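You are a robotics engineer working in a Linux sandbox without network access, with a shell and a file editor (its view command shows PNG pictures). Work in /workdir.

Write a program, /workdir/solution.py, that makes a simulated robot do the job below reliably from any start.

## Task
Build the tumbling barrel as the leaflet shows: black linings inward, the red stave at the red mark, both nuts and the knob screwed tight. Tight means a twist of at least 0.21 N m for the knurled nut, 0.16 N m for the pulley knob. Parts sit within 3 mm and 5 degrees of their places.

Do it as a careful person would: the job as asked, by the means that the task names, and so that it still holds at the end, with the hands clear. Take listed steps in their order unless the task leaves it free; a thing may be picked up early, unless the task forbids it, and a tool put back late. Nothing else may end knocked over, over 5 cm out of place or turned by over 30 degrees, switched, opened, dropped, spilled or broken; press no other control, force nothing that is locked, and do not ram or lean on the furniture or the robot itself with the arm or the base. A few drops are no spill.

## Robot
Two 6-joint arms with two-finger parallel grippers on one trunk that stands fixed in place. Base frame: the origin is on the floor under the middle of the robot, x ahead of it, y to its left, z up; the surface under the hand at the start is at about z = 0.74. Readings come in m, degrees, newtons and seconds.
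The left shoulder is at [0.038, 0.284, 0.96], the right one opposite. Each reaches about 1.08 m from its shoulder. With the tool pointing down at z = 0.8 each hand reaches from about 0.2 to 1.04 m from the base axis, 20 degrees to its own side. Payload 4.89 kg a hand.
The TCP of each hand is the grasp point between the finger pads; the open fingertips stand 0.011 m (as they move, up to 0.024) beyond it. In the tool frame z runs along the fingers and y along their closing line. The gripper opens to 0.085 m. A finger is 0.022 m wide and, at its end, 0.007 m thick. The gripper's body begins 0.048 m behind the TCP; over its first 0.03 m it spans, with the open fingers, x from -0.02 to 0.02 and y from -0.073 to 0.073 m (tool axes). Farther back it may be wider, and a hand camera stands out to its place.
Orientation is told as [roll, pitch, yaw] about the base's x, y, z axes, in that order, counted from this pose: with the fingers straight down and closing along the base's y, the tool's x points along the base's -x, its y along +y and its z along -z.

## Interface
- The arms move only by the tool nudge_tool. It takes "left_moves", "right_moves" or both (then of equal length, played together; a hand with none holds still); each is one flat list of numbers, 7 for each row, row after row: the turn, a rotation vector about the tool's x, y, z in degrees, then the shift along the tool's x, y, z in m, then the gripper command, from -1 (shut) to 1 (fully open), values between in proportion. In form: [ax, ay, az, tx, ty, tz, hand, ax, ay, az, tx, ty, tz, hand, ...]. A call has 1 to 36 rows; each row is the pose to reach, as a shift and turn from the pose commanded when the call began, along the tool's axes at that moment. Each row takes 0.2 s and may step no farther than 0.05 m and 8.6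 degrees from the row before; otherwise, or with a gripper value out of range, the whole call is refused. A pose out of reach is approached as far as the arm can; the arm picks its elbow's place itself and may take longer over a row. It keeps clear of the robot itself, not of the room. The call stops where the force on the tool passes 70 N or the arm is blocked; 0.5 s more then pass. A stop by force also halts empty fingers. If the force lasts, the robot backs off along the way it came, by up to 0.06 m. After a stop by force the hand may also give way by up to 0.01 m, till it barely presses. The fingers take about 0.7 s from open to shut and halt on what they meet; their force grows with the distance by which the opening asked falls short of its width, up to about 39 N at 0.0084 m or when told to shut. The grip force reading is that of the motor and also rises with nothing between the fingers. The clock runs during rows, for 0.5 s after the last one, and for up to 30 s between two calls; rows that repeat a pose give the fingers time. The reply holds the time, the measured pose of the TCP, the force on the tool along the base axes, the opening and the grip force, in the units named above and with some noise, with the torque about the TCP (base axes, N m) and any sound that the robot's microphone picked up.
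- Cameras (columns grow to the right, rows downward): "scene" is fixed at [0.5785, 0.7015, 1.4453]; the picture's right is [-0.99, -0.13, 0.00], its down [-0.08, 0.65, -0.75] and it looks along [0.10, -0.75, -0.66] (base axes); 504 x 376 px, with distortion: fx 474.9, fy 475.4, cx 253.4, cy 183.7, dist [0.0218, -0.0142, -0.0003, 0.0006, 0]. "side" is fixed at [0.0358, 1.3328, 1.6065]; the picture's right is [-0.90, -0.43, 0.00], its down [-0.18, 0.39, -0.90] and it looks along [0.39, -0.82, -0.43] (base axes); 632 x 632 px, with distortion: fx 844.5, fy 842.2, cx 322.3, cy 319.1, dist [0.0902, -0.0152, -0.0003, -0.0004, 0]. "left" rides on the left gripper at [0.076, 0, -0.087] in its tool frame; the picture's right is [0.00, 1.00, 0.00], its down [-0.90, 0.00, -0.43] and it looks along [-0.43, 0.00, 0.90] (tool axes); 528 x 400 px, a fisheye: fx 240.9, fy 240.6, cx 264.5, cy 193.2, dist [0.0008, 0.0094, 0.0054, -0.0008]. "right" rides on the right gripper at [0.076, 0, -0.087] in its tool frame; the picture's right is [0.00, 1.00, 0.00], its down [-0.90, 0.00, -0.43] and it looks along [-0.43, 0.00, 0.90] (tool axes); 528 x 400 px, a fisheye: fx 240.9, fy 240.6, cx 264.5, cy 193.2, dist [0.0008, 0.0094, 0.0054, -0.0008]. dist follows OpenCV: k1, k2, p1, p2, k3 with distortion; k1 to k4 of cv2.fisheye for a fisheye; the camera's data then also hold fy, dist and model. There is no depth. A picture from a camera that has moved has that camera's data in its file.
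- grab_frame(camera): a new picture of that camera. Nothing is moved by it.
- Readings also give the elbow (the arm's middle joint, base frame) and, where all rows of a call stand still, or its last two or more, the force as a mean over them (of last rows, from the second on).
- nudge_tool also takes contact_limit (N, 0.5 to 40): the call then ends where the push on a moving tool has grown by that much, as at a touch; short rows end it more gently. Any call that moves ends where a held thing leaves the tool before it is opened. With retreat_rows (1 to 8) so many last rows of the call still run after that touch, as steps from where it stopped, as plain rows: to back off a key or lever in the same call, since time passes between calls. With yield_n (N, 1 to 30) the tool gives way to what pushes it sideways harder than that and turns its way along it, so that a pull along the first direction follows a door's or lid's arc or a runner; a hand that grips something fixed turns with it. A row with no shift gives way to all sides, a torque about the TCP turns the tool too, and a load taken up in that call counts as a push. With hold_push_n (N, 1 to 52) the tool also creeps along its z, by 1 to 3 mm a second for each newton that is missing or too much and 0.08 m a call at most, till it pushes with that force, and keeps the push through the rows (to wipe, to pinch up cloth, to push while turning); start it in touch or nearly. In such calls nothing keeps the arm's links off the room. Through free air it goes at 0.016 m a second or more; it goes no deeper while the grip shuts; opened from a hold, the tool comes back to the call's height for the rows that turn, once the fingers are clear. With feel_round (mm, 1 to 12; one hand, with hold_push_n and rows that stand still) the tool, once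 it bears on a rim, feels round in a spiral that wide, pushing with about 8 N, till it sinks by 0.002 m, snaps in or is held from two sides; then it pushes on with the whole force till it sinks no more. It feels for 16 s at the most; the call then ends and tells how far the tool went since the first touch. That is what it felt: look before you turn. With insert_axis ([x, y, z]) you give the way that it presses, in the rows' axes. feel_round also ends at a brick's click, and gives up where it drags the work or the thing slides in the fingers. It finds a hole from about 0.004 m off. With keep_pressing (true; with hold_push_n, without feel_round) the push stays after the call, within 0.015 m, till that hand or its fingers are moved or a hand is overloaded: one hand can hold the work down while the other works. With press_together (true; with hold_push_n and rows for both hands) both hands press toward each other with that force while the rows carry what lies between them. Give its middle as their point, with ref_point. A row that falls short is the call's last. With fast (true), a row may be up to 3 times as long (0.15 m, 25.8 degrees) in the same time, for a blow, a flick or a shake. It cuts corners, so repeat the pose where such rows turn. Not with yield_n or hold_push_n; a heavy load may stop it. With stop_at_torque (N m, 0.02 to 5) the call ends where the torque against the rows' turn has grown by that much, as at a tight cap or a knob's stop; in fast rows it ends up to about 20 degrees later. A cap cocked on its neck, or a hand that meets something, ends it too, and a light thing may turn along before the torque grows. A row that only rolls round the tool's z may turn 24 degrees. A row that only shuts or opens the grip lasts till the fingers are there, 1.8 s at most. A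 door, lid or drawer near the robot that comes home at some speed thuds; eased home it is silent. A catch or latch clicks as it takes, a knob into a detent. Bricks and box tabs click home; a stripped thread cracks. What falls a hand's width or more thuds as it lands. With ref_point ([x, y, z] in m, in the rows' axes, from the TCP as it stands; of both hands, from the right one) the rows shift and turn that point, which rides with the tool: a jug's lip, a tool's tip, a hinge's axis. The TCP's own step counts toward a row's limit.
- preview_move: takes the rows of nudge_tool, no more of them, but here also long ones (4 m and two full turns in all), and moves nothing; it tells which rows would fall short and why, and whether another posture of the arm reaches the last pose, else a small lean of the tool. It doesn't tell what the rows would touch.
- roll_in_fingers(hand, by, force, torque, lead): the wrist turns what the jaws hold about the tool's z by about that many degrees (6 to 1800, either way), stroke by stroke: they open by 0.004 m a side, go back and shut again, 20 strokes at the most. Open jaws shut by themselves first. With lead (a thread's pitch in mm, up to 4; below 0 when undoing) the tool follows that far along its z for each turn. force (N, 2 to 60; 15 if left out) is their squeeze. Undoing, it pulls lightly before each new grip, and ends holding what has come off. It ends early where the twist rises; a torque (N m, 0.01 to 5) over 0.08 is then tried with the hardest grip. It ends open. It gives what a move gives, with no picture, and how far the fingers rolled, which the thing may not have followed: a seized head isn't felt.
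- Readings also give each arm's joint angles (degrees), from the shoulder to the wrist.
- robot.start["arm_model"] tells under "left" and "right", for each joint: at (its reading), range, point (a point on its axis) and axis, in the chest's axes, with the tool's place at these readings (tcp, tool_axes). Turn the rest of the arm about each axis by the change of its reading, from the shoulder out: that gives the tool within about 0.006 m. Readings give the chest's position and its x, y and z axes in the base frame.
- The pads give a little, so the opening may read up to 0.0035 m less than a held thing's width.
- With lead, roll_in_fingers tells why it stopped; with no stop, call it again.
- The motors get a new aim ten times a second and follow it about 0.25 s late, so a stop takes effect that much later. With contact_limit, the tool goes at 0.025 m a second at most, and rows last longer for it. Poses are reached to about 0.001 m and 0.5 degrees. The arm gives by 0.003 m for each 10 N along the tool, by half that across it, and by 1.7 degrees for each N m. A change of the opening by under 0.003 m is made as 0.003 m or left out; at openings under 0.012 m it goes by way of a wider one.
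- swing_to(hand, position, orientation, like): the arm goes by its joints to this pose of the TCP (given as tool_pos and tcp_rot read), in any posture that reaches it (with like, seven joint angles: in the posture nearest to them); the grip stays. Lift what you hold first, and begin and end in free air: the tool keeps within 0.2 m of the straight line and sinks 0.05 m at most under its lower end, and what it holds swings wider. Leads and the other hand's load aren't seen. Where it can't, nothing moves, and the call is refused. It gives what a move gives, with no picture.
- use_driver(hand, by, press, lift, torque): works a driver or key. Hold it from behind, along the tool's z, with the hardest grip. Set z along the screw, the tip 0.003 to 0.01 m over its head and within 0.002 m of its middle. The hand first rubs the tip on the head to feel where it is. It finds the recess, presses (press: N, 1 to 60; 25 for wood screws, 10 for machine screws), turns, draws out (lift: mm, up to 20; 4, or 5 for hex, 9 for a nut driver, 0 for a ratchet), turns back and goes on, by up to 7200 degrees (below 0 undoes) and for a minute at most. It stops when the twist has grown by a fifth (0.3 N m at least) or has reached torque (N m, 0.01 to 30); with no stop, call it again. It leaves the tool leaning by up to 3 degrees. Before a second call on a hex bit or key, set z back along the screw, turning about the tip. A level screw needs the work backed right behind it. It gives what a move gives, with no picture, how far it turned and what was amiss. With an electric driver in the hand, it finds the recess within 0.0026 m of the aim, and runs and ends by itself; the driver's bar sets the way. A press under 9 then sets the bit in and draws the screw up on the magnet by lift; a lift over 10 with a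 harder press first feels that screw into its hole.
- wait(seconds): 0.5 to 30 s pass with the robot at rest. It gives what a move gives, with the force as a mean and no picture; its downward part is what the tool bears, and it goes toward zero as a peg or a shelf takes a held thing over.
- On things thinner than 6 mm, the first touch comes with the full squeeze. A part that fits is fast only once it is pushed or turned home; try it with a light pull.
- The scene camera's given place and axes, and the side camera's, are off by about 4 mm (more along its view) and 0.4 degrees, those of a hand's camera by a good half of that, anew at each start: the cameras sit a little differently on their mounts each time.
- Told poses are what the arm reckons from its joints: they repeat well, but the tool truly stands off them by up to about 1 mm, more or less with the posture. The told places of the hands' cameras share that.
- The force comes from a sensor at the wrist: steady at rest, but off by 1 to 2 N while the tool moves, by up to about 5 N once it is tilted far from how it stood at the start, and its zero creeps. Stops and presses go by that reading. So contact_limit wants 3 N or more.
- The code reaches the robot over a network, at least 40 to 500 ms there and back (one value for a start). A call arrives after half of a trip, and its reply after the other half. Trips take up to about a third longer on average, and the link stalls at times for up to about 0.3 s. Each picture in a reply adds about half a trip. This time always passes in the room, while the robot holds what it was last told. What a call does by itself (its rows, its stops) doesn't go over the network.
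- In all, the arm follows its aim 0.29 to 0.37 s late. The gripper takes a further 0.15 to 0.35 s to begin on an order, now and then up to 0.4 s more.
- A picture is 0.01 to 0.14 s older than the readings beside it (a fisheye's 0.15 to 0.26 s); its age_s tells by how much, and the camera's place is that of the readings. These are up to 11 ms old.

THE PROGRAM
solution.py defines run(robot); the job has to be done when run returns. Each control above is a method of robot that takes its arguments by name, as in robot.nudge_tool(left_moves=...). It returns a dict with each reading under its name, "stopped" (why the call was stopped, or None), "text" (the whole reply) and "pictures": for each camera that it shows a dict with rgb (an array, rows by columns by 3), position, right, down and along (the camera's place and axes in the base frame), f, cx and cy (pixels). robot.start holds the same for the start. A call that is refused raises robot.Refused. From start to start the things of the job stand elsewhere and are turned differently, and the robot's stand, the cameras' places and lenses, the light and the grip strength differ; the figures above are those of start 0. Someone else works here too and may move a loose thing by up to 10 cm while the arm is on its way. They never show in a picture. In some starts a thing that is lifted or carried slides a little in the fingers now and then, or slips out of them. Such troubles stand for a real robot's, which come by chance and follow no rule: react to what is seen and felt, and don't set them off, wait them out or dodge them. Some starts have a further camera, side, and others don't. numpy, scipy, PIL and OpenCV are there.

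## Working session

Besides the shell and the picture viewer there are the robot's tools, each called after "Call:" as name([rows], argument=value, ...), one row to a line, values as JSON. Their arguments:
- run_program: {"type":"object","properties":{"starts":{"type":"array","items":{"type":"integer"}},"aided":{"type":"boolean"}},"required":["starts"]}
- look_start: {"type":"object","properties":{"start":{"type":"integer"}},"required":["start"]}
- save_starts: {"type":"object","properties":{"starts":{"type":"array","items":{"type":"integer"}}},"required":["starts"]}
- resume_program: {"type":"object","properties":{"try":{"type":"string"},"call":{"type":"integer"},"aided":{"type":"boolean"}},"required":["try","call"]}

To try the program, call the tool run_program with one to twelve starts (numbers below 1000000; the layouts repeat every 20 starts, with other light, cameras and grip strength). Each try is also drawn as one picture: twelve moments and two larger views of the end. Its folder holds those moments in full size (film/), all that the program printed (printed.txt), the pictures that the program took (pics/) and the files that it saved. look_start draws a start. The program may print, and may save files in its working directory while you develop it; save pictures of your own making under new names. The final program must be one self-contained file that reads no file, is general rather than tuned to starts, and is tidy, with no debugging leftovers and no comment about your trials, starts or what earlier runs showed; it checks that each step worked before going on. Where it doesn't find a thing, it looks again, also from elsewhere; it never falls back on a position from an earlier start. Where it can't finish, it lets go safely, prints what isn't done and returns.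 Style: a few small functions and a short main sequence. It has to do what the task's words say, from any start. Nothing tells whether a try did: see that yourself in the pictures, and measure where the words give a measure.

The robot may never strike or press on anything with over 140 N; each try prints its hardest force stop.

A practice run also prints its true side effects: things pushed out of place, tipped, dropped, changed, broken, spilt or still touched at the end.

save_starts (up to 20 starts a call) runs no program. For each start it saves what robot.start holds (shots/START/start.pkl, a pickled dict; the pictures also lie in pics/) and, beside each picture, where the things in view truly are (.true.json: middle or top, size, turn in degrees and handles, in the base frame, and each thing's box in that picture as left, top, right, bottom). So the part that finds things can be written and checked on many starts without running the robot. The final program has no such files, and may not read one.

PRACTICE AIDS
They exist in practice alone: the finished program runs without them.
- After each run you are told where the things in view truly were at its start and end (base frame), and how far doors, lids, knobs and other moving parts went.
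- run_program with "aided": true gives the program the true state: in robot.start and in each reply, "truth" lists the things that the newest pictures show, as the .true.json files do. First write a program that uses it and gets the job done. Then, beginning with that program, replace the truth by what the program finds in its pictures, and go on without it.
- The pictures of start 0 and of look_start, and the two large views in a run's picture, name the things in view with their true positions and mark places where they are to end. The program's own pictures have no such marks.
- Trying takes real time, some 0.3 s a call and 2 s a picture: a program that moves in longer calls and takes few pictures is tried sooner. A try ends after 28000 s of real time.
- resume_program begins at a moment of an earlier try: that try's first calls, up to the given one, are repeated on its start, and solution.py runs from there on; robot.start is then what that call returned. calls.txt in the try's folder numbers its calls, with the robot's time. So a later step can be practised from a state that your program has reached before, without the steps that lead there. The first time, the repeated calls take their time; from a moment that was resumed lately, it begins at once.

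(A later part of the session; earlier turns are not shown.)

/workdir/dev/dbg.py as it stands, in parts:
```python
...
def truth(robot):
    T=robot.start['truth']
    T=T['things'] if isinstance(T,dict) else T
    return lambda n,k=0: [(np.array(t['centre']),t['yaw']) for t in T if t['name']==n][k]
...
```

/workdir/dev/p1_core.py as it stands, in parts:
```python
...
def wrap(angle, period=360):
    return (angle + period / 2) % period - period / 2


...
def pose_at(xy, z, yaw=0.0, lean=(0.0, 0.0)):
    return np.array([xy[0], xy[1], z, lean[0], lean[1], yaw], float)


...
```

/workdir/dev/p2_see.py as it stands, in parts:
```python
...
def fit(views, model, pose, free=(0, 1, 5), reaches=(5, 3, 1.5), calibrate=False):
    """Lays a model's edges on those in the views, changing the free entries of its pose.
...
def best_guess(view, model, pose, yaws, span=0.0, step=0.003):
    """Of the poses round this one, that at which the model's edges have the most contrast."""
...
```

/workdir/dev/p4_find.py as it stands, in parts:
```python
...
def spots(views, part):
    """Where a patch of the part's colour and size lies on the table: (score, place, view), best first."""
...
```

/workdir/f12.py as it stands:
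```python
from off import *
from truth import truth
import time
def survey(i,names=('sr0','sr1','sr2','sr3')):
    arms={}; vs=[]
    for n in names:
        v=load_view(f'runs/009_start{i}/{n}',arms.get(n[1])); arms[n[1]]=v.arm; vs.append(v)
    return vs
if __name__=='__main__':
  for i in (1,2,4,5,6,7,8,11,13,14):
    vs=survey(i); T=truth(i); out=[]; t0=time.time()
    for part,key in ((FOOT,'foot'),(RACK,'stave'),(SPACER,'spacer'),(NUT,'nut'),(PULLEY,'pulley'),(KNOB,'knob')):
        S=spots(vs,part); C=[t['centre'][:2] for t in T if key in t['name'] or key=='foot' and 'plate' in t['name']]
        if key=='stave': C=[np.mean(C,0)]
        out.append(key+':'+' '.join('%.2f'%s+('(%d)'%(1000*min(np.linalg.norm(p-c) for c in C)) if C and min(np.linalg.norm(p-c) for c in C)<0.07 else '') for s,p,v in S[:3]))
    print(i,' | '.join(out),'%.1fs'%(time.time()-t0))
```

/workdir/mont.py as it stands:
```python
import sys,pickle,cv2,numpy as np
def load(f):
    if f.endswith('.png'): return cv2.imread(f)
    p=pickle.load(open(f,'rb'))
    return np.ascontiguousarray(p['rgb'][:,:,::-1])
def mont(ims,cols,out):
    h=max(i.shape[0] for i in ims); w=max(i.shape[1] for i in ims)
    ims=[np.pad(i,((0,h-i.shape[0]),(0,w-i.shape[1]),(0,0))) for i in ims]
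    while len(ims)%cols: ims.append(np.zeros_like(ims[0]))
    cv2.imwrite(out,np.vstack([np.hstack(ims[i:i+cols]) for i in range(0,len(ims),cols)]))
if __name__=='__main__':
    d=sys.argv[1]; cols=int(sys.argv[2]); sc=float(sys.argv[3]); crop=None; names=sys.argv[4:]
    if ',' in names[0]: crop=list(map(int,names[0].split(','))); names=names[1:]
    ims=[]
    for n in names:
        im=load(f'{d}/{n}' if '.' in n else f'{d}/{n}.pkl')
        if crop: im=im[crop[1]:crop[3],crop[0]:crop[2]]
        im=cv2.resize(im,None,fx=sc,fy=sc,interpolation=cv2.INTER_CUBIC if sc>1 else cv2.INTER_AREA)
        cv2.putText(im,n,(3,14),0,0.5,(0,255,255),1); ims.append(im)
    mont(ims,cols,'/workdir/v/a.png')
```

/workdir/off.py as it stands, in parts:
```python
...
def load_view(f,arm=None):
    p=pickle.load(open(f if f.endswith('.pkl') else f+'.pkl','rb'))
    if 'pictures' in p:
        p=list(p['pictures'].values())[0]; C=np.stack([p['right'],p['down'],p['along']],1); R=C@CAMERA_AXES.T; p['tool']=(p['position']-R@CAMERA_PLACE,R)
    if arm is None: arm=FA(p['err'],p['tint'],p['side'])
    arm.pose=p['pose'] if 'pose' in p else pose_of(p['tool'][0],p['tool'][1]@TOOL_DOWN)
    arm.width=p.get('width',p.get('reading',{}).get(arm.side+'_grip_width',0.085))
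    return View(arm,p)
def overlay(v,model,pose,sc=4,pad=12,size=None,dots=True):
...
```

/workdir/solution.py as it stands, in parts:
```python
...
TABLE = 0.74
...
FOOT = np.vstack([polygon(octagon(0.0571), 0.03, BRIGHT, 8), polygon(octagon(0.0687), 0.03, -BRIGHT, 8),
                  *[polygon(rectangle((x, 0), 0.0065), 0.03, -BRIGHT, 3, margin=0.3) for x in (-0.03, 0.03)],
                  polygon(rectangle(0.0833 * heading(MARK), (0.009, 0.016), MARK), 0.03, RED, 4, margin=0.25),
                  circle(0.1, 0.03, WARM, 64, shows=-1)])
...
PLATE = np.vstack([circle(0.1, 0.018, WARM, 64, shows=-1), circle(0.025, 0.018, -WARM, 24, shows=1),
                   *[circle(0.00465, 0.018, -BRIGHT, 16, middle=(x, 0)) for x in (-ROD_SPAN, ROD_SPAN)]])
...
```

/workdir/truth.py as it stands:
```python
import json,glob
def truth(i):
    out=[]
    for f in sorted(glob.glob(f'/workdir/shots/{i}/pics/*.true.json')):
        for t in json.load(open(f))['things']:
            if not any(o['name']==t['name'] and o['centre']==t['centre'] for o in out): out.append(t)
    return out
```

```bash
cd /workdir && cat > f13.py <<'E'
from f12 import *
ims=[]
for i in (1,2,4,5,6,7,8,11,13,14):
    vs=survey(i,('sl0','sl1')); T=truth(i); t0=time.time()
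    a=vs[0].arm; cs=[load_view(f'runs/009_start{i}/call{k}',a) for k in (0,2,3)]
    t=[t for t in T if 'foot' in t['name']][0]; F,m=fit(cs,FOOT.edges,pose_at(t['centre'],TABLE,t['yaw']),reaches=(14,9,5,3,1.5,1.5),calibrate=True)
    S=[t for t in T if 'stave' in t['name']]; C=pose_at(np.mean([t['centre'][:2] for t in S],0),TABLE,S[0]['yaw']-90)
    out=[]
    for s,p,v in spots(vs,RACK)[:2]:
        g=best_guess(v,RACK.edges,pose_at(p,TABLE),range(0,360,6),span=0.04,step=0.005)
        q,m=fit(vs,RACK.edges,g,reaches=(6,4,2.5,1.5)); out.append(f'{s:.2f} m{m:.2f} {((q-C)[:2]*1000).round(1)} {wrap(q[5]-C[5]):.1f}')
        if len(out)==1:
            rs=[load_view(f'runs/009_start{i}/{n}',a) for n in ('rack0','rack1')]
            q2,m=fit(rs,RACK.edges,q,reaches=(4,2.5,1.5)); out.append(f'close m{m:.2f} {((q2-C)[:2]*1000).round(1)} {wrap(q2[5]-C[5]):.1f}')
            if i in (1,8,11): ims+=[overlay(vs[1],RACK.edges,q,size=420),overlay(rs[0],RACK.edges,q2,size=420)]
    print(i,((F[:2]-t['centre'][:2])*1000).round(1),' | '.join(out),'%.1fs'%(time.time()-t0))
    vr=survey(i); out=[]
    for s,p,v in spots(vr,FOOT)[:2]:
        for part in (FOOT,PLATE):
            g=best_guess(v,part.edges,pose_at(p,TABLE),range(0,part.period,4),span=0.009); q,m=fit([v],part.edges,g); 
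            t=[t for t in T if part.name in t['name']][0]; out.append(f'{part.name} m{m:.2f}'+(f' {wrap(q[5]-t["yaw"],part.period):.1f}' if np.linalg.norm(q[:2]-t['centre'][:2])<.02 else ''))
    print('   ',' | '.join(out),'%.1fs'%(time.time()-t0))
mont(ims,3,'v/a.png')
E
python3 f13.py
```

```text
1 [0.  0.2] 0.13 m0.16 [-102.1  278.7] -73.0 | close m0.13 [-99.3 288.1] -73.9 | 0.11 m0.15 [ 63.2 197. ] 24.9 1.0s
    foot m0.18 | top plate m0.95 0.0 | foot m0.95 0.2 | top plate m0.39 1.6s
2 [ 0.7 -0. ] 0.28 m0.59 [0.9 0.7] -0.2 | close m0.44 [0.4 0.4] -0.0 | 0.18 m0.18 [ 68.2 356. ] -82.0 1.0s
    foot m0.21 | top plate m0.92 -0.2 | foot m0.97 0.4 | top plate m0.43 1.5s
4 [-0.2  0.1] 0.21 m0.47 [-0.1  0. ] 0.2 | close m0.47 [0.1 0.3] 0.3 | 0.17 m0.12 [ 80.2 222.8] 116.6 1.0s
    foot m0.14 | top plate m0.87 -0.4 | foot m0.91 -0.0 | top plate m0.54 1.6s
5 [ 1.5 -0.4] 0.20 m0.53 [1.5 0.5] 0.1 | close m0.47 [1.1 0.8] 0.2 | 0.16 m0.12 [-102.5  224.9] 63.6 0.9s
    foot m0.67 -0.7 | top plate m0.50 | foot m0.18 | top plate m0.65 0.0 1.5s
6 [0.7 0.1] 0.22 m0.60 [0.5 0.5] 0.4 | close m0.49 [0.4 0.7] 0.4 | 0.18 m0.18 [ 51.  205.2] -178.2 0.9s
    foot m0.18 | top plate m0.76 -0.5 | foot m0.67 0.2 | top plate m0.37 1.5s
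7 [-0.3  0.5] 0.14 m0.12 [ 99.9 241.7] 5.2 | close m0.14 [ 97.3 250.7] 9.5 | 0.11 m0.24 [40.  67.9] -179.6 1.0s
    foot m0.17 | top plate m0.93 -0.0 | foot m0.94 0.3 | top plate m0.36 1.5s
8 [-0.6  0.5] 0.23 m0.46 [-0.   0.3] 0.3 | close m0.42 [-0.4  0.4] 0.1 | 0.17 m0.14 [-125.6  242.2] -161.1 0.9s
    foot m0.33 | top plate m0.78 -0.3 | foot m0.92 0.5 | top plate m0.33 1.5s
11 [-1.3  1. ] 0.18 m0.30 [-50.4   7.2] -0.0 | close m0.28 [-49.5   7.6] -0.6 | 0.14 m0.16 [ 23.1 206.5] -177.3 1.0s
    foot m0.87 -0.1 | top plate m0.38 | foot m0.20 | top plate m0.85 -0.2 1.5s
13 [ 0.2 -0.3] 0.28 m0.61 [-0.2  0.3] 0.3 | close m0.55 [-0.3  0.5] 0.2 | 0.17 m0.11 [ -5.2 258.9] -66.9 1.0s
    foot m0.25 | top plate m0.81 -0.6 | foot m0.89 -0.5 | top plate m0.34 1.5s
14 [-0.1 -0.2] 0.26 m0.35 [ 0.3 -0.6] -179.4 | close m0.28 [ 0.2 -0.6] -179.5 | 0.17 m0.14 [-169.4  209.8] -90.9 0.9s
    foot m0.21 | top plate m0.92 -0.4 | foot m0.93 0.0 | top plate m0.29 1.5s
```

View /workdir/v/a.png

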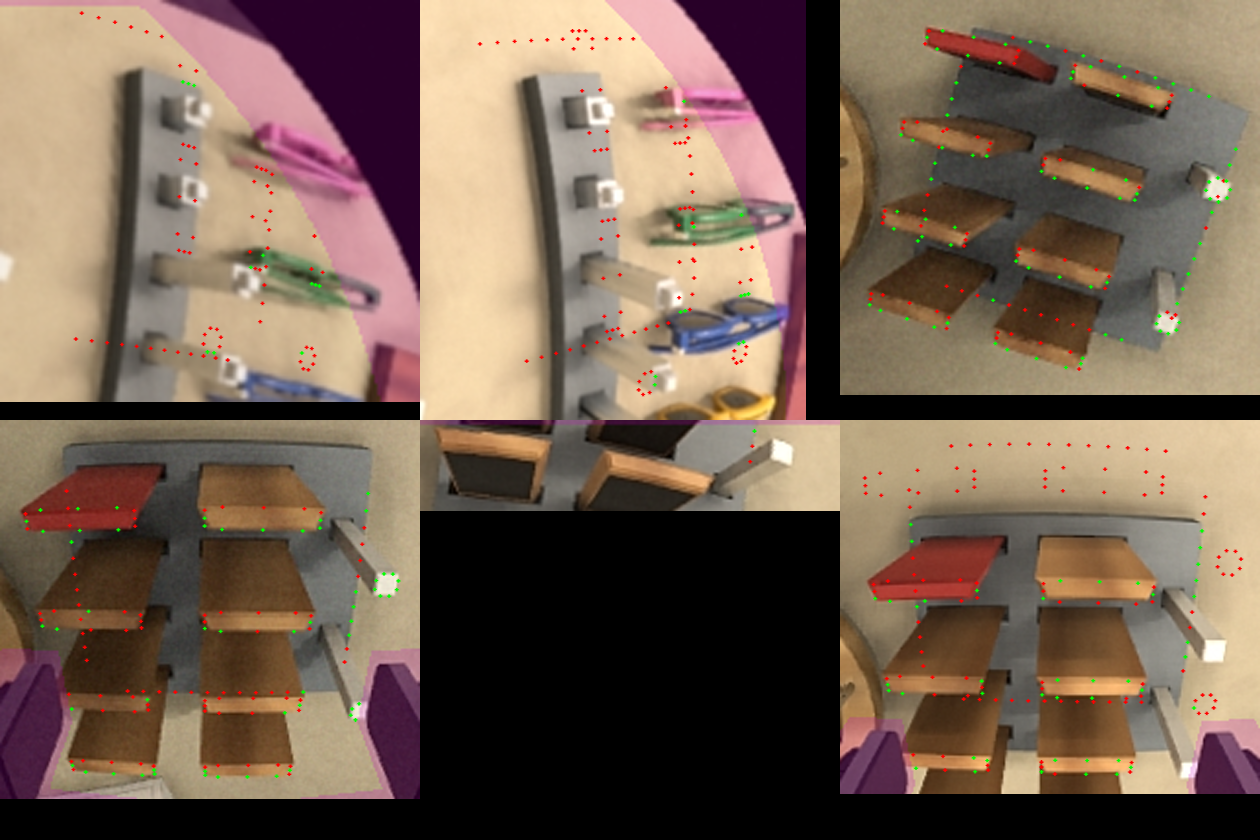

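```bash
cd /workdir && ls && cat dev/p1_core.py && cat dev/p2_see.py
```

```text
cal0.pkl
dev
f1.py
f10.py
f11.py
f12.py
f13.py
f2.py
f3.py
f4.py
f5.py
f6.py
f7.py
f8.py
f9.py
fitdev.py
geo.py
mont.py
off.py
pics
runs
shots
solution.py
start0
truth.py
v
"""Builds the tumbling barrel: lifter bars, staves, top plate, spacers, nuts, pulley and knob.

Lengths are in metres and angles in degrees. A tool pose is [x, y, z, lean_x, lean_y, yaw]:
the tool points down, is turned by yaw and is then leant about the base's x and y.
"""
from collections import namedtuple

import cv2
import numpy as np
from scipy import ndimage
from scipy.optimize import least_squares
from scipy.spatial.transform import Rotation

TABLE = 0.74
TOOL_DOWN = np.diag([-1.0, 1.0, -1.0])
CAMERA_PLACE = np.array([0.076, 0.0, -0.087])
CAMERA_AXES = np.array([[0, -0.9032, -0.4293], [1, 0, 0], [0, -0.4293, 0.9032]])
UP = np.array([0, 0, 1.0, 0, 0, 0])


class Trouble(Exception):
    """A step did not work."""


# ---------------------------------------------------------------- geometry

def turn(vector):
    return Rotation.from_rotvec(vector, degrees=True).as_matrix()


def wrap(angle, period=360):
    return (angle + period / 2) % period - period / 2


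def heading(angle):
    return np.array([np.cos(np.radians(angle)), np.sin(np.radians(angle))])


def bearing(vector):
    return np.degrees(np.arctan2(vector[1], vector[0]))


def pose_at(xy, z, yaw=0.0, lean=(0.0, 0.0)):
    return np.array([xy[0], xy[1], z, lean[0], lean[1], yaw], float)


def spin(pose):
    """The rotation of a thing that stands at this pose."""
    return turn([pose[3], pose[4], 0]) @ turn([0, 0, pose[5]])


def tool_axes(pose):
    return spin(pose) @ TOOL_DOWN


def pose_of(position, rotation, near_yaw=0.0):
    """The pose with this place and spin."""
    lean = np.cross([0, 0, 1], rotation[:, 2])
    lean *= np.degrees(np.arctan2(np.linalg.norm(lean), rotation[2, 2])) / (np.linalg.norm(lean) + 1e-12)
    yaw = bearing((turn(lean).T @ rotation)[:, 0])
    return np.array([*position, lean[0], lean[1], near_yaw + wrap(yaw - near_yaw)])


def to_world(pose, points):
    return np.asarray(points) @ spin(pose).T + pose[:3]


# ---------------------------------------------------------------- arms

class Arm:
    """One arm with its gripper and camera."""

    def __init__(self, robot, side):
        self.robot, self.side = robot, side
        self.base = np.add(robot.start["arm_model"][side]["point"][0], robot.start["chest position"])
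        self.inward = 1 if side == "right" else -1
        self.opening = 0.085
        self.camera_error, self.tint = np.zeros(6), None
        self.note(robot.start)

    def note(self, reply, aim=None):
        """Takes in the readings. The aim is the pose last commanded; where unknown, the measured one."""
        self.reply = reply
        rotation = Rotation.from_euler("xyz", reply[self.side + "_tcp_rot"], degrees=True).as_matrix()
        joints = reply[self.side + "_joint angles"]
        self.pose = pose_of(reply[self.side + "_tool_pos"], rotation, self.inward * (joints[0] - joints[6]))
        self.force = np.array(reply[self.side + "_ft_force"])
        self.torque = np.array(reply[self.side + "_torque"])
        self.width = reply[self.side + "_grip_width"]
        self.aim = self.pose if aim is None or reply["stopped"] else aim
        return reply

    def links(self, pose):
        """Elbow and the three wrist joints at a pose, and the wrist's roll; None if it is out of reach."""
        along = tool_axes(pose)[:, 2]
        hand = pose[:3] - 0.242 * along
        out = hand - self.base
        swing = bearing(out) - self.inward * np.degrees(np.arcsin(min(1, 0.134 / np.hypot(*out[:2]))))
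        ahead, left = np.append(heading(swing), 0), np.append(heading(swing + 90), 0)
        link = np.cross(along, left)
        middle = hand - 0.1 * link / np.linalg.norm(link)
        wrist = middle - 0.127 * self.inward * left
        span = np.array([(wrist - self.base) @ ahead, wrist[2] - self.base[2]])
        reach = np.linalg.norm(span)
        if not 0.2 < reach < 0.811 or abs(pose[5] - swing) > 168:
            return None
        rise = bearing(span) + np.degrees(np.arccos((0.425 ** 2 + reach ** 2 - 0.392 ** 2) / (0.85 * reach)))
        elbow = self.base + 0.425 * (heading(rise)[0] * ahead + heading(rise)[1] * UP[:3])
        return np.array([elbow, wrist, middle, hand])

    def within_reach(self, pose):
        """The pose, drawn toward the arm's base as far as is needed to reach it."""
        for _ in range(60):
            if self.links(pose) is not None:
                break
            pose = pose - pose_at(0.004 * heading(bearing(pose[:3] - self.base)), 0)
        return pose

    def play(self, poses, **options):
        """One call with a row for each pose."""
        axes, grip = tool_axes(self.aim), 2 * self.opening / 0.085 - 1
        rows = [[*Rotation.from_matrix(axes.T @ tool_axes(p)).as_rotvec(degrees=True),
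                 *(axes.T @ (p[:3] - self.aim[:3])), grip] for p in poses]
        reply = self.robot.nudge_tool(**{self.side + "_moves": np.ravel(rows).tolist()}, **options)
        return self.note(reply, None if "hold_push_n" in options else poses[-1])

    def rows_to(self, *poses, step=0.04):
        rows, last = [], self.aim
        for pose in poses:
            change = pose - last
            count = int(np.ceil(max(np.linalg.norm(change[:3]) / step, np.linalg.norm(change[3:]) / 8, 1e-6)))
            rows += [last + change * (i + 1) / count for i in range(count)]
            last = pose
        return rows

    def go(self, *poses, step=0.04):
        """Moves through free air by way of these poses."""
        if any(self.links(p) is None for p in poses):
            raise Trouble(f"the {self.side} arm cannot reach {np.round(poses[-1], 3)}")
        rows = self.rows_to(*poses, step=step)
        for part in np.array_split(rows, int(np.ceil(len(rows) / 34))):
            reply = self.play(part)
            if reply["stopped"]:
                raise Trouble(reply["stopped"])

    def grip(self, opening):
        self.opening = float(np.clip(opening, 0, 0.085))
        self.play([self.aim])
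        return self.width

    def rest(self, seconds=0.5):
        return self.note(self.robot.wait(seconds=seconds), self.aim)


# ---------------------------------------------------------------- pictures

def fingertip(width):
    """How far the fingertips stand beyond the TCP at this opening."""
    return np.interp(width, [0, 0.028, 0.04, 0.055, 0.07, 0.085], [0.0238, 0.0233, 0.0222, 0.0198, 0.016, 0.0106])


class View:
    """A picture from a hand's camera. Colours are scaled so that the table is about (1, 1, 1)."""

    def __init__(self, arm, picture):
        self.arm, self.lens, self.pose = arm, picture, arm.pose
        self.clear = self.free_of_fingers(arm.width)
        self.rgb = picture["rgb"].astype(np.float32) + 1
        if arm.tint is None:
            arm.tint = self.table_colour()
        self.rgb /= arm.tint
        bare = self.clear & (np.ptp(self.rgb, axis=2) < 0.07 * self.rgb[..., 1]) & (self.rgb[..., 1] > 0.45)
        if bare.sum() > 3000:
            self.rgb /= np.median(self.rgb[bare])

    def camera(self, error=None):
        error = self.arm.camera_error if error is None else error
        axes = tool_axes(self.pose)
        return self.pose[:3] + axes @ (CAMERA_PLACE + error[:3]), axes @ turn(error[3:]) @ CAMERA_AXES

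    def project(self, points, error=None):
        place, axes = self.camera(error)
        x, y, z = np.moveaxis((points - place) @ axes, -1, 0)
        radius = np.hypot(x, y) + 1e-12
        angle = np.arctan2(radius, z)
        scale = angle * np.polyval([*self.lens["dist"][::-1], 1], np.minimum(angle, 1.5) ** 2) / radius
        return np.stack([self.lens["cx"] + self.lens["f"] * x * scale,
                         self.lens["cy"] + self.lens["fy"] * y * scale], -1)

    def free_of_fingers(self, width):
        """The pixels that show neither the gripper nor the lens's black corners."""
        mask = np.zeros(self.lens["rgb"].shape[:2], np.uint8)
        cv2.circle(mask, (round(self.lens["cx"]), round(self.lens["cy"])), 255, 1, -1)
        half, tip = width / 2, fingertip(width)
        pad = [(0.012, y, z) for y in (half - 0.001, half + 0.015) for z in (tip + 0.001, tip - 0.04)]
        link = [(0.02, half - 0.002, tip - 0.038), (0.02, half + 0.032, tip - 0.034),
                (0.02, 0.003, -0.07), (0.02, 0.08, -0.07)]
        body = [(0.022, y, z) for y in (0, 0.06) for z in (-0.046, -0.085)]
        for corners in (pad, link, body):
            for side in (1, -1):
                points = np.vstack([np.multiply(corners, [x, side, 1]) for x in (1, -1)])
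                pixels = self.project(points @ tool_axes(self.pose).T + self.pose[:3])
                cv2.fillConvexPoly(mask, cv2.convexHull(pixels.round().astype(np.int32)), 0)
        mask[[0, 1, -2, -1]] = 0
        mask[:, [0, 1, -2, -1]] = 0
        return mask > 0

    def sample(self, pixels):
        """Colours at these pixels, and which of them are in clear view."""
        u, v = pixels.reshape(-1, pixels.shape[-2], 2).astype(np.float32).transpose(2, 0, 1)
        colours = cv2.remap(self.rgb, u, v, cv2.INTER_LINEAR).reshape(*pixels.shape[:-1], 3)
        seen = cv2.remap(self.clear.astype(np.uint8), u, v, cv2.INTER_NEAREST).reshape(pixels.shape[:-1])
        return colours + 1e-3, seen > 0

    def from_above(self, low, high, z, cell):
        """The level plane at height z as a map: places, colours and what is in clear view."""
        x, y = np.meshgrid(*[np.arange(a, b, cell) for a, b in zip(low, high)], indexing="ij")
        points = np.stack([x, y, np.full_like(x, z)], -1)
        return (points[..., :2], *self.sample(self.project(points)))

    def table_colour(self):
        y = np.clip(self.pose[1], -0.3, 0.2)
        _, colours, seen = self.from_above((0.6, y - 0.28), (0.95, y + 0.28), TABLE, 0.004)
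        colours = colours[seen & (colours.min(-1) > 50)]
        hue = np.log(colours[:, ::2] / colours[:, 1:2])
        count, red, blue = np.histogram2d(*hue.T, bins=np.arange(-0.8, 0.8, 0.02))
        i, j = np.unravel_index(ndimage.gaussian_filter(count, 1).argmax(), count.shape)
        return np.median(colours[np.abs(hue - [red[i] + 0.01, blue[j] + 0.01]).max(1) < 0.04], axis=0)


def look(arm):
    arm.rest()
    return View(arm, arm.robot.grab_frame(camera=arm.side)["pictures"][arm.side])


# ---------------------------------------------------------------- fitting outlines

# An edge sample is a row: point, direction, the colour that its left side (seen from
# above) has more of, and whether it shows only when facing (1) or averted from (-1) the camera.
BRIGHT, WARM, RED, BLUE, ANY = np.array([[0.5, 0.4, 0.1], [1, 0, -1], [1, -1, 0], [-0.7, 0, 0.7], [0, 0, 0]])


def edge(start, end, colour, count, shows=0, margin=0.15):
    start, end = np.array(start, float), np.array(end, float)
    way = (end - start) / np.linalg.norm(end - start)
    return np.array([[*(start + (end - start) * s), *way, *colour, shows]
                     for s in np.linspace(margin, 1 - margin, count)])


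def polygon(corners, z, colour, count, shows=0, margin=0.15):
    corners = [(x, y, z) for x, y in corners]
    return np.vstack([edge(a, b, colour, count, shows, margin) for a, b in zip(corners, np.roll(corners, -1, 0))])


def rectangle(middle, half, angle=0.0):
    corners = np.multiply([(1, 1), (-1, 1), (-1, -1), (1, -1)], half)
    return corners @ np.array([heading(angle), heading(angle + 90)]) + middle


def circle(radius, z, colour, count, shows=0, middle=(0, 0)):
    return np.array([[*(middle + radius * heading(a)), z, *heading(a + 90), 0, *colour, shows]
                     for a in np.arange(count) * 360 / count])


def outline(view, corners, pose, colour):
    """The edges that bound a convex solid as seen in this view."""
    place, axes = view.camera()
    rays = (to_world(pose, corners) - place) @ axes
    ring = cv2.convexHull((rays[:, :2] / rays[:, 2:]).astype(np.float32), clockwise=True, returnPoints=False).ravel()
    lengths = np.linalg.norm(np.diff(view.project(to_world(pose, corners[[*ring, ring[0]]])), axis=0), axis=1)
    return np.vstack([edge(corners[a], corners[b], colour, int(np.clip(length / 4, 2, 10)), margin=0.2)
                      for a, b, length in zip(ring, np.roll(ring, -1), lengths) if length > 5])


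def find_edges(view, model, pose, reach, error):
    """For each sample in view: its row, the pixel of the best edge across it, the way across and the contrast."""
    points, ways = to_world(pose, model[:, :3]), model[:, 3:6] @ spin(pose).T
    facing = np.sum(np.cross(ways, spin(pose)[:, 2]) * (view.camera(error)[0] - points), 1)
    pixels = view.project(points, error)
    along = view.project(points + 1e-4 * ways, error) - pixels
    along /= np.linalg.norm(along, axis=1, keepdims=True)
    across = along[:, ::-1] * [-1, 1]
    steps = np.arange(-reach - 2, reach + 2.01, 0.25)
    grid = pixels[:, None] + steps[:, None] * across[:, None]
    colours, seen = view.sample(np.stack([grid + k * along[:, None] for k in (-1, 0, 1)]))
    slope = -4 * ndimage.gaussian_filter1d(colours.mean(0), 2.4, axis=1, order=1)[:, 7:-7]
    score = np.where(model[:, 6:9].any(1)[:, None], np.einsum("nsc,nc->ns", slope, model[:, 6:9]),
                     np.linalg.norm(slope, axis=2) / 1.7)
    best = score[:, 1:-1].argmax(1) + 1
    before, peak, after = (score[np.arange(len(best)), best + k] for k in (-1, 0, 1))
    offset = steps[7 + best] + 0.125 * np.clip((before - after) / (before - 2 * peak + after - 1e-9), -2, 2)
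    rows = np.flatnonzero((seen[1, :, 8:-8].all(1) | (model is FINGERS)) & (facing * model[:, 9] >= 0))
    return rows, (pixels + offset[:, None] * across)[rows], across[rows], peak[rows]


FINGERS = np.vstack([edge((x, side * y, z), (to_x, side * to_y, to_z), -side * BRIGHT, count, margin=0.25)
                     for side in (1, -1) for x, y, z, to_x, to_y, to_z, count in (
                         (-0.0096, 0.04225, -0.009, 0.0096, 0.04225, -0.009, 5),
                         (0.0096, 0.04225, -0.009, 0.0096, 0.04225, 0.011, 5),
                         (-0.0096, 0.05055, -0.009, -0.0096, 0.04225, -0.009, 3),
                         (-0.0096, 0.05055, 0.003, -0.0096, 0.05055, -0.009, 3))])


def fit(views, model, pose, free=(0, 1, 5), reaches=(5, 3, 1.5), calibrate=False):
    """Lays a model's edges on those in the views, changing the free entries of its pose.

    Returns the pose and the share of the edges in view that then match. With calibrate, the
    camera's mounting error is solved as well, with the open fingers as a second mark.
    """
    state = np.concatenate([pose, views[0].arm.camera_error])
    free = list(free) + list(range(6, 12)) * calibrate
    scale = np.tile([0.001] * 3 + [0.3] * 3, 2)[free]
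    start = state[free]
    sights = [(view, model, state[:6]) for view in views] + [(view, FINGERS, view.pose) for view in views] * calibrate

    def misses(change):
        state[free] = start + change * scale
        gaps = [np.sum((view.project(to_world(at, edges[rows, :3]), state[6:]) - pixels) * across, 1) * (contrast > 0.012)
                for (view, edges, at), (rows, pixels, across, contrast) in zip(sights, found)]
        return np.concatenate(gaps + [0.02 * change])

    change = np.zeros(len(free))
    for reach in reaches:
        found = [find_edges(*sight, reach, state[6:]) for sight in sights]
        change = least_squares(misses, change, loss="cauchy", f_scale=max(0.3, reach / 6), max_nfev=30).x
        left = misses(change)[:-len(free)]
    match = np.sum((np.abs(left) < 0.7) & (left != 0)) / max(len(left), 0.3 * len(model) * len(views))
    if calibrate and match > 0.6:
        views[0].arm.camera_error = state[6:].copy()
    return state[:6].copy(), match


def best_guess(view, model, pose, yaws, span=0.0, step=0.003):
    """Of the poses round this one, that at which the model's edges have the most contrast."""
    offsets = np.arange(-span, span + step / 2, step)
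    shifts = np.stack(np.meshgrid(offsets, offsets, [0.0]), -1).reshape(-1, 3)
    best, most = pose, -np.inf
    for yaw in yaws:
        turned = pose + [0, 0, 0, 0, 0, yaw]
        points, inward = to_world(turned, model[:, :3]), np.cross([0, 0, 1], model[:, 3:6]) @ spin(turned).T
        (left, seen), (right, _) = [view.sample(view.project(points + side * step * inward + shifts[:, None]))
                                    for side in (1, -1)]
        scores = np.sum(np.clip(np.sum((left - right) * model[:, 6:9], -1), -0.15, 0.15) * seen, 1)
        if scores.max() > most:
            best, most = turned + np.append(shifts[scores.argmax()], [0, 0, 0]), scores.max()
    return best
```

```bash
cd /workdir && cat dev/p3_models.py && cat dev/p4_find.py && cat dev/dbg.py && cat off.py
```

```text
# ---------------------------------------------------------------- the parts

FOOT_TOP, GROOVE_FLOOR, PLATE_SEAT, ROD_TOP = TABLE + np.array([0.03, 0.012, 0.124, 0.168])
RACK_FLOOR = TABLE + 0.006
MARK, ROD_SPAN, STAVE_RING, SOCKET_SPAN, PITCH = -67.5, 0.085, 0.0629, 0.03, 0.00125
STAVE_SLOTS = [(u, v) for u in (-0.075, -0.025, 0.025, 0.075) for v in (-0.04, 0.04)]
BAR_SLOTS = [(-0.04, 0.105), (0.04, 0.105)]


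def octagon(apothem):
    return [apothem / np.cos(np.pi / 8) * heading(a) for a in range(0, 360, 45)]


def disc(radius, height, colour, count=32):
    """The outline of an upright cylinder."""
    return np.vstack([circle(radius, height, colour, count, shows=-1), circle(radius, 0, colour, count, shows=1)])


def post(section, length, chamfer):
    """The corners of an upright prism with chamfered ends, standing on its origin."""
    section = np.array(section)
    end = section - chamfer * np.sign(section)
    rings = (0, end), (chamfer, section), (length - chamfer, section), (length, end)
    return np.array([[*corner, z] for z, ring in rings for corner in ring])


def hue(colours):
    """How much redder than the table, how much bluer, and how bright."""
    return np.log(colours[..., 0] / colours[..., 1]), np.log(colours[..., 2] / colours[..., 1]), colours[..., 1]


def is_table(red, blue, light):
    return (np.hypot(red, blue) < 0.07) & (light > 0.4)


def is_wood(red, blue, light):
    return (red - blue > 0.18) & (light > 0.25)


def is_red(red, blue, light):
    return (red > 0.5) & (red + blue > 0.3)


# A part's pose is that of the middle of its underside. It looks the same after a turn by its
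# period, and is gripped across its width, above the height of its shoulder.
Part = namedtuple("Part", "name radius height coloured edges period width shoulder", defaults=(0, 0, 0))
Post = namedtuple("Post", "name corners length width")

FOOT = Part("foot", 0.1, 0.03, is_wood, np.vstack([
    polygon(octagon(0.0571), 0.03, BRIGHT, 8), polygon(octagon(0.0687), 0.03, -BRIGHT, 8),
    *[polygon(rectangle((x, 0), 0.0065), 0.03, -BRIGHT, 3, margin=0.3) for x in (-SOCKET_SPAN, SOCKET_SPAN)],
    polygon(rectangle(0.0833 * heading(MARK), (0.009, 0.016), MARK), 0.03, RED, 4, margin=0.25),
    circle(0.1, 0.03, WARM, 64, shows=-1)]), 360)
PLATE = Part("top plate", 0.1, 0.018, is_wood, np.vstack([
    circle(0.1, 0.018, WARM, 64, shows=-1), circle(0.0253, 0.018, -WARM, 24, shows=1),
    *[circle(0.00465, 0.018, -BRIGHT, 16, middle=(x, 0)) for x in (-ROD_SPAN, ROD_SPAN)]]), 180, 0.03, 0.023)
RACK = Part("stave holder", 0.095, 0.022, lambda red, blue, light: (blue - red > 0.25) & (light < 0.9), np.vstack([
    polygon(rectangle((0, 0.0215), (0.094, 0.0995)), 0.022, BLUE, 12, shows=-1),
    *[polygon(rectangle(slot, (0.005, 0.025)), 0.125, WARM, 3) for slot in STAVE_SLOTS],
    *[polygon(rectangle(slot, 0.006), 0.114, BRIGHT, 2, margin=0.3) for slot in BAR_SLOTS]]), 360)
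SPACER = Part("spacer", 0.0104, 0.008, lambda red, blue, light: blue - red > 0.45,
              disc(0.0104, 0.0085, BLUE), 0, 0.0215)
NUT = Part("nut", 0.0133, 0.013, lambda red, blue, light: (red - blue > 0.12) & (light > 0.15) | (light > 1.35),
           np.vstack([disc(0.0133, 0.013, ANY), circle(0.0045, 0.013, -BRIGHT, 16, shows=1)]), 0, 0.0275)
PULLEY = Part("pulley", 0.0275, 0.016, lambda red, blue, light: (blue - red > 0.08) & (blue - red < 0.5) & (light > 0.3),
              np.vstack([circle(0.0275, 0.016, -WARM, 48, shows=-1),
                         polygon(rectangle((0, 0), 0.0065), 0.016, -BRIGHT, 5, margin=0.25)]), 90, 0.056)
KNOB = Part("knob", 0.016, 0.02, lambda red, blue, light: (light < 0.4) & (abs(blue - red - 0.15) < 0.3),
            disc(0.016, 0.02, -BRIGHT), 0, 0.0335)
STAVE = Post("stave", post([(-0.005, -0.02725), (0.005, -0.02325), (0.005, 0.02325), (-0.005, 0.02725)], 0.12, 0.0015),
             0.12, 0.01)
BAR = Post("lifter bar", post(rectangle((0, 0), 0.006), 0.108, 0.001), 0.108, 0.012)


# ---------------------------------------------------------------- finding things

MAP_LOW, MAP_HIGH, CELL = np.array([0.25, -0.85]), np.array([1.25, 0.6]), 0.0025


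def share(mask, inner, outer):
    """For each cell of a map, the share of a ring round it that lies in the mask."""
    steps = np.arange(-int(outer / CELL), int(outer / CELL) + 1) * CELL
    distance = np.hypot(*np.meshgrid(steps, steps))
    ring = ((distance >= inner) & (distance <= outer)).astype(np.float32)
    return cv2.filter2D(mask.astype(np.float32), -1, ring / ring.sum(), borderType=cv2.BORDER_CONSTANT)


def spots(views, part):
    """Where a patch of the part's colour and size lies on the table: (score, place, view), best first."""
    found = []
    for view in views:
        places, colours, seen = view.from_above(MAP_LOW, MAP_HIGH, TABLE + 0.7 * part.height, CELL)
        inside, around = part.coloured(*hue(colours)) & seen, is_table(*hue(colours)) & seen
        rim = part.radius + 0.003 + 0.3 * part.height
        score = share(inside, 0.4 * part.radius, 0.9 * part.radius) * share(around, rim, rim + 0.008 + 0.1 * rim)
        score = cv2.GaussianBlur(score, (0, 0), 0.1 * part.radius / CELL)
        score /= 1 + 2 * np.sum((places - view.camera()[0][:2]) ** 2, -1)
        for cell in zip(*np.nonzero((score > 0.1) & (score == ndimage.maximum_filter(score, 15)))):
            found.append((score[cell], places[cell], view))
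    kept = []
    for spot in sorted(found, key=lambda spot: -spot[0]):
        if all(np.linalg.norm(spot[1] - other[1]) > 1.5 * part.radius for other in kept):
            kept.append(spot)
    return kept


# ---- development only
import pickle, time
np.set_printoptions(suppress=True,precision=4,linewidth=170)
def truth(robot):
    T=robot.start['truth']
    T=T['things'] if isinstance(T,dict) else T
    return lambda n,k=0: [(np.array(t['centre']),t['yaw']) for t in T if t['name']==n][k]
def show(a,tag='',want=None):
    e='' if want is None else f'err {np.round((a.pose-want)[:3]*1000,1)} {np.round((a.pose-want)[3:],2)}'
    print(tag,a.side[0],a.reply['t'],np.round(a.pose[:3]*1000,1),np.round(a.pose[3:],1),e,'F',a.force,'T',a.torque,'w',a.width,(a.reply['stopped'] or '')[:75])
def snap(a,name,cam=None):
    cam=cam or a.side
    p=a.robot.grab_frame(camera=cam)['pictures'][cam]
    p['tool']=(a.pose[:3],tool_axes(a.pose)); p['pose']=a.pose; p['width']=a.width; p['err']=a.camera_error; p['tint']=a.tint; p['side']=a.side
    pickle.dump(p,open(name+'.pkl','wb'))
import os,glob
def checkpoint(name,robot,**state):
    arms={k:v for k,v in state.items() if isinstance(v,Arm)}
    t=max(a.reply['t'] for a in arms.values())
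    for a in arms.values(): a.robot=None
    pickle.dump({k:(('arm',v.__dict__) if isinstance(v,Arm) else v) for k,v in state.items()},open(f'state_{name}.pkl','wb'))
    for a in arms.values(): a.robot=robot
    print('checkpoint',name,t)
def restore(path,robot):
    st=pickle.load(open('/workdir/runs/'+path,'rb'))
    for k,v in st.items():
        if isinstance(v,tuple) and v[0]=='arm':
            a=Arm.__new__(Arm); a.__dict__.update(v[1]); a.robot=robot; st[k]=a
    return st
"""offline access to saved views"""
import pickle,glob,sys,os,numpy as np,cv2
from mont import mont
np.set_printoptions(suppress=True,precision=4,linewidth=170)
src=''.join(open(f).read() for f in sorted(glob.glob('/workdir/dev/p[0-9]_*.py')))
exec(compile(src,'sol','exec'),globals())
class FA:
    def __init__(s,err=None,tint=None,side='left'): s.camera_error=np.zeros(6) if err is None else np.array(err,float); s.tint=tint; s.side=side
def start_view(i,side,arm=None):
    s=pickle.load(open(f'/workdir/shots/{i}/start.pkl','rb')); a=arm or FA(side=side)
    a.pose=pose_at(s[side+'_tool_pos'],s[side+'_tool_pos'][2]); a.width=0.085
    return View(a,s['pictures'][side])
def load_view(f,arm=None):
    p=pickle.load(open(f if f.endswith('.pkl') else f+'.pkl','rb'))
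    if 'pictures' in p:
        p=list(p['pictures'].values())[0]; C=np.stack([p['right'],p['down'],p['along']],1); R=C@CAMERA_AXES.T; p['tool']=(p['position']-R@CAMERA_PLACE,R)
    if arm is None: arm=FA(p['err'],p['tint'],p['side'])
    arm.pose=p['pose'] if 'pose' in p else pose_of(p['tool'][0],p['tool'][1]@TOOL_DOWN)
    arm.width=p.get('width',p.get('reading',{}).get(arm.side+'_grip_width',0.085))
    return View(arm,p)
def overlay(v,model,pose,sc=4,pad=12,size=None,dots=True):
    im=np.ascontiguousarray(v.lens['rgb'][:,:,::-1]).copy(); im[~v.clear]=im[~v.clear]*0.8+(40,0,40)
    rows,px,ac,ct=find_edges(v,model,pose,1.5,v.arm.camera_error)
    uv=v.project(to_world(pose,model[:,:3]))
    lo=np.clip(uv.min(0)-pad,0,[520,390]).astype(int); hi=np.clip(uv.max(0)+pad,10,[528,400]).astype(int)
    if size: sc=size/max(hi-lo)
    im=cv2.resize(im[lo[1]:hi[1],lo[0]:hi[0]],None,fx=sc,fy=sc,interpolation=cv2.INTER_CUBIC)
    if dots:
      for r,q,a,c in zip(rows,px,ac,ct):
        ok=abs((uv[r]-q)@a)<0.7 and c>0.012
        cv2.circle(im,tuple(((uv[r]-lo+0.5)*sc*8).astype(int)),10,(0,255,0) if ok else (0,0,255),-1,cv2.LINE_AA,3)
    return im
def groups(views,parts,pose):
    """mean outward miss of each edge group in mm"""
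    out=[]
    for m in parts:
        d=[];cs=[]
        for v in views:
            rows,px,ac,ct=find_edges(v,m,pose,2,v.arm.camera_error)
            P=to_world(pose,m[rows,:3]); n=np.cross(m[rows,3:6],[0,0,1])@spin(pose).T
            k=np.sum((v.project(P+1e-3*n)-v.project(P))*ac,1)
            d+=list((np.sum((px-v.project(P))*ac,1)/k)[ct>0.012]); cs+=list(ct)
        out.append('%.2f±%.2f(c%.2f)'%(np.median(d),np.median(np.abs(d-np.median(d))),np.median(cs)) if d else '-')
    return ' '.join(out)
def back(v,px,z):
    r=least_squares(lambda p:v.project(np.array([p[0],p[1],z]))-px,v.camera()[0][:2]+0.01); return r.x
```

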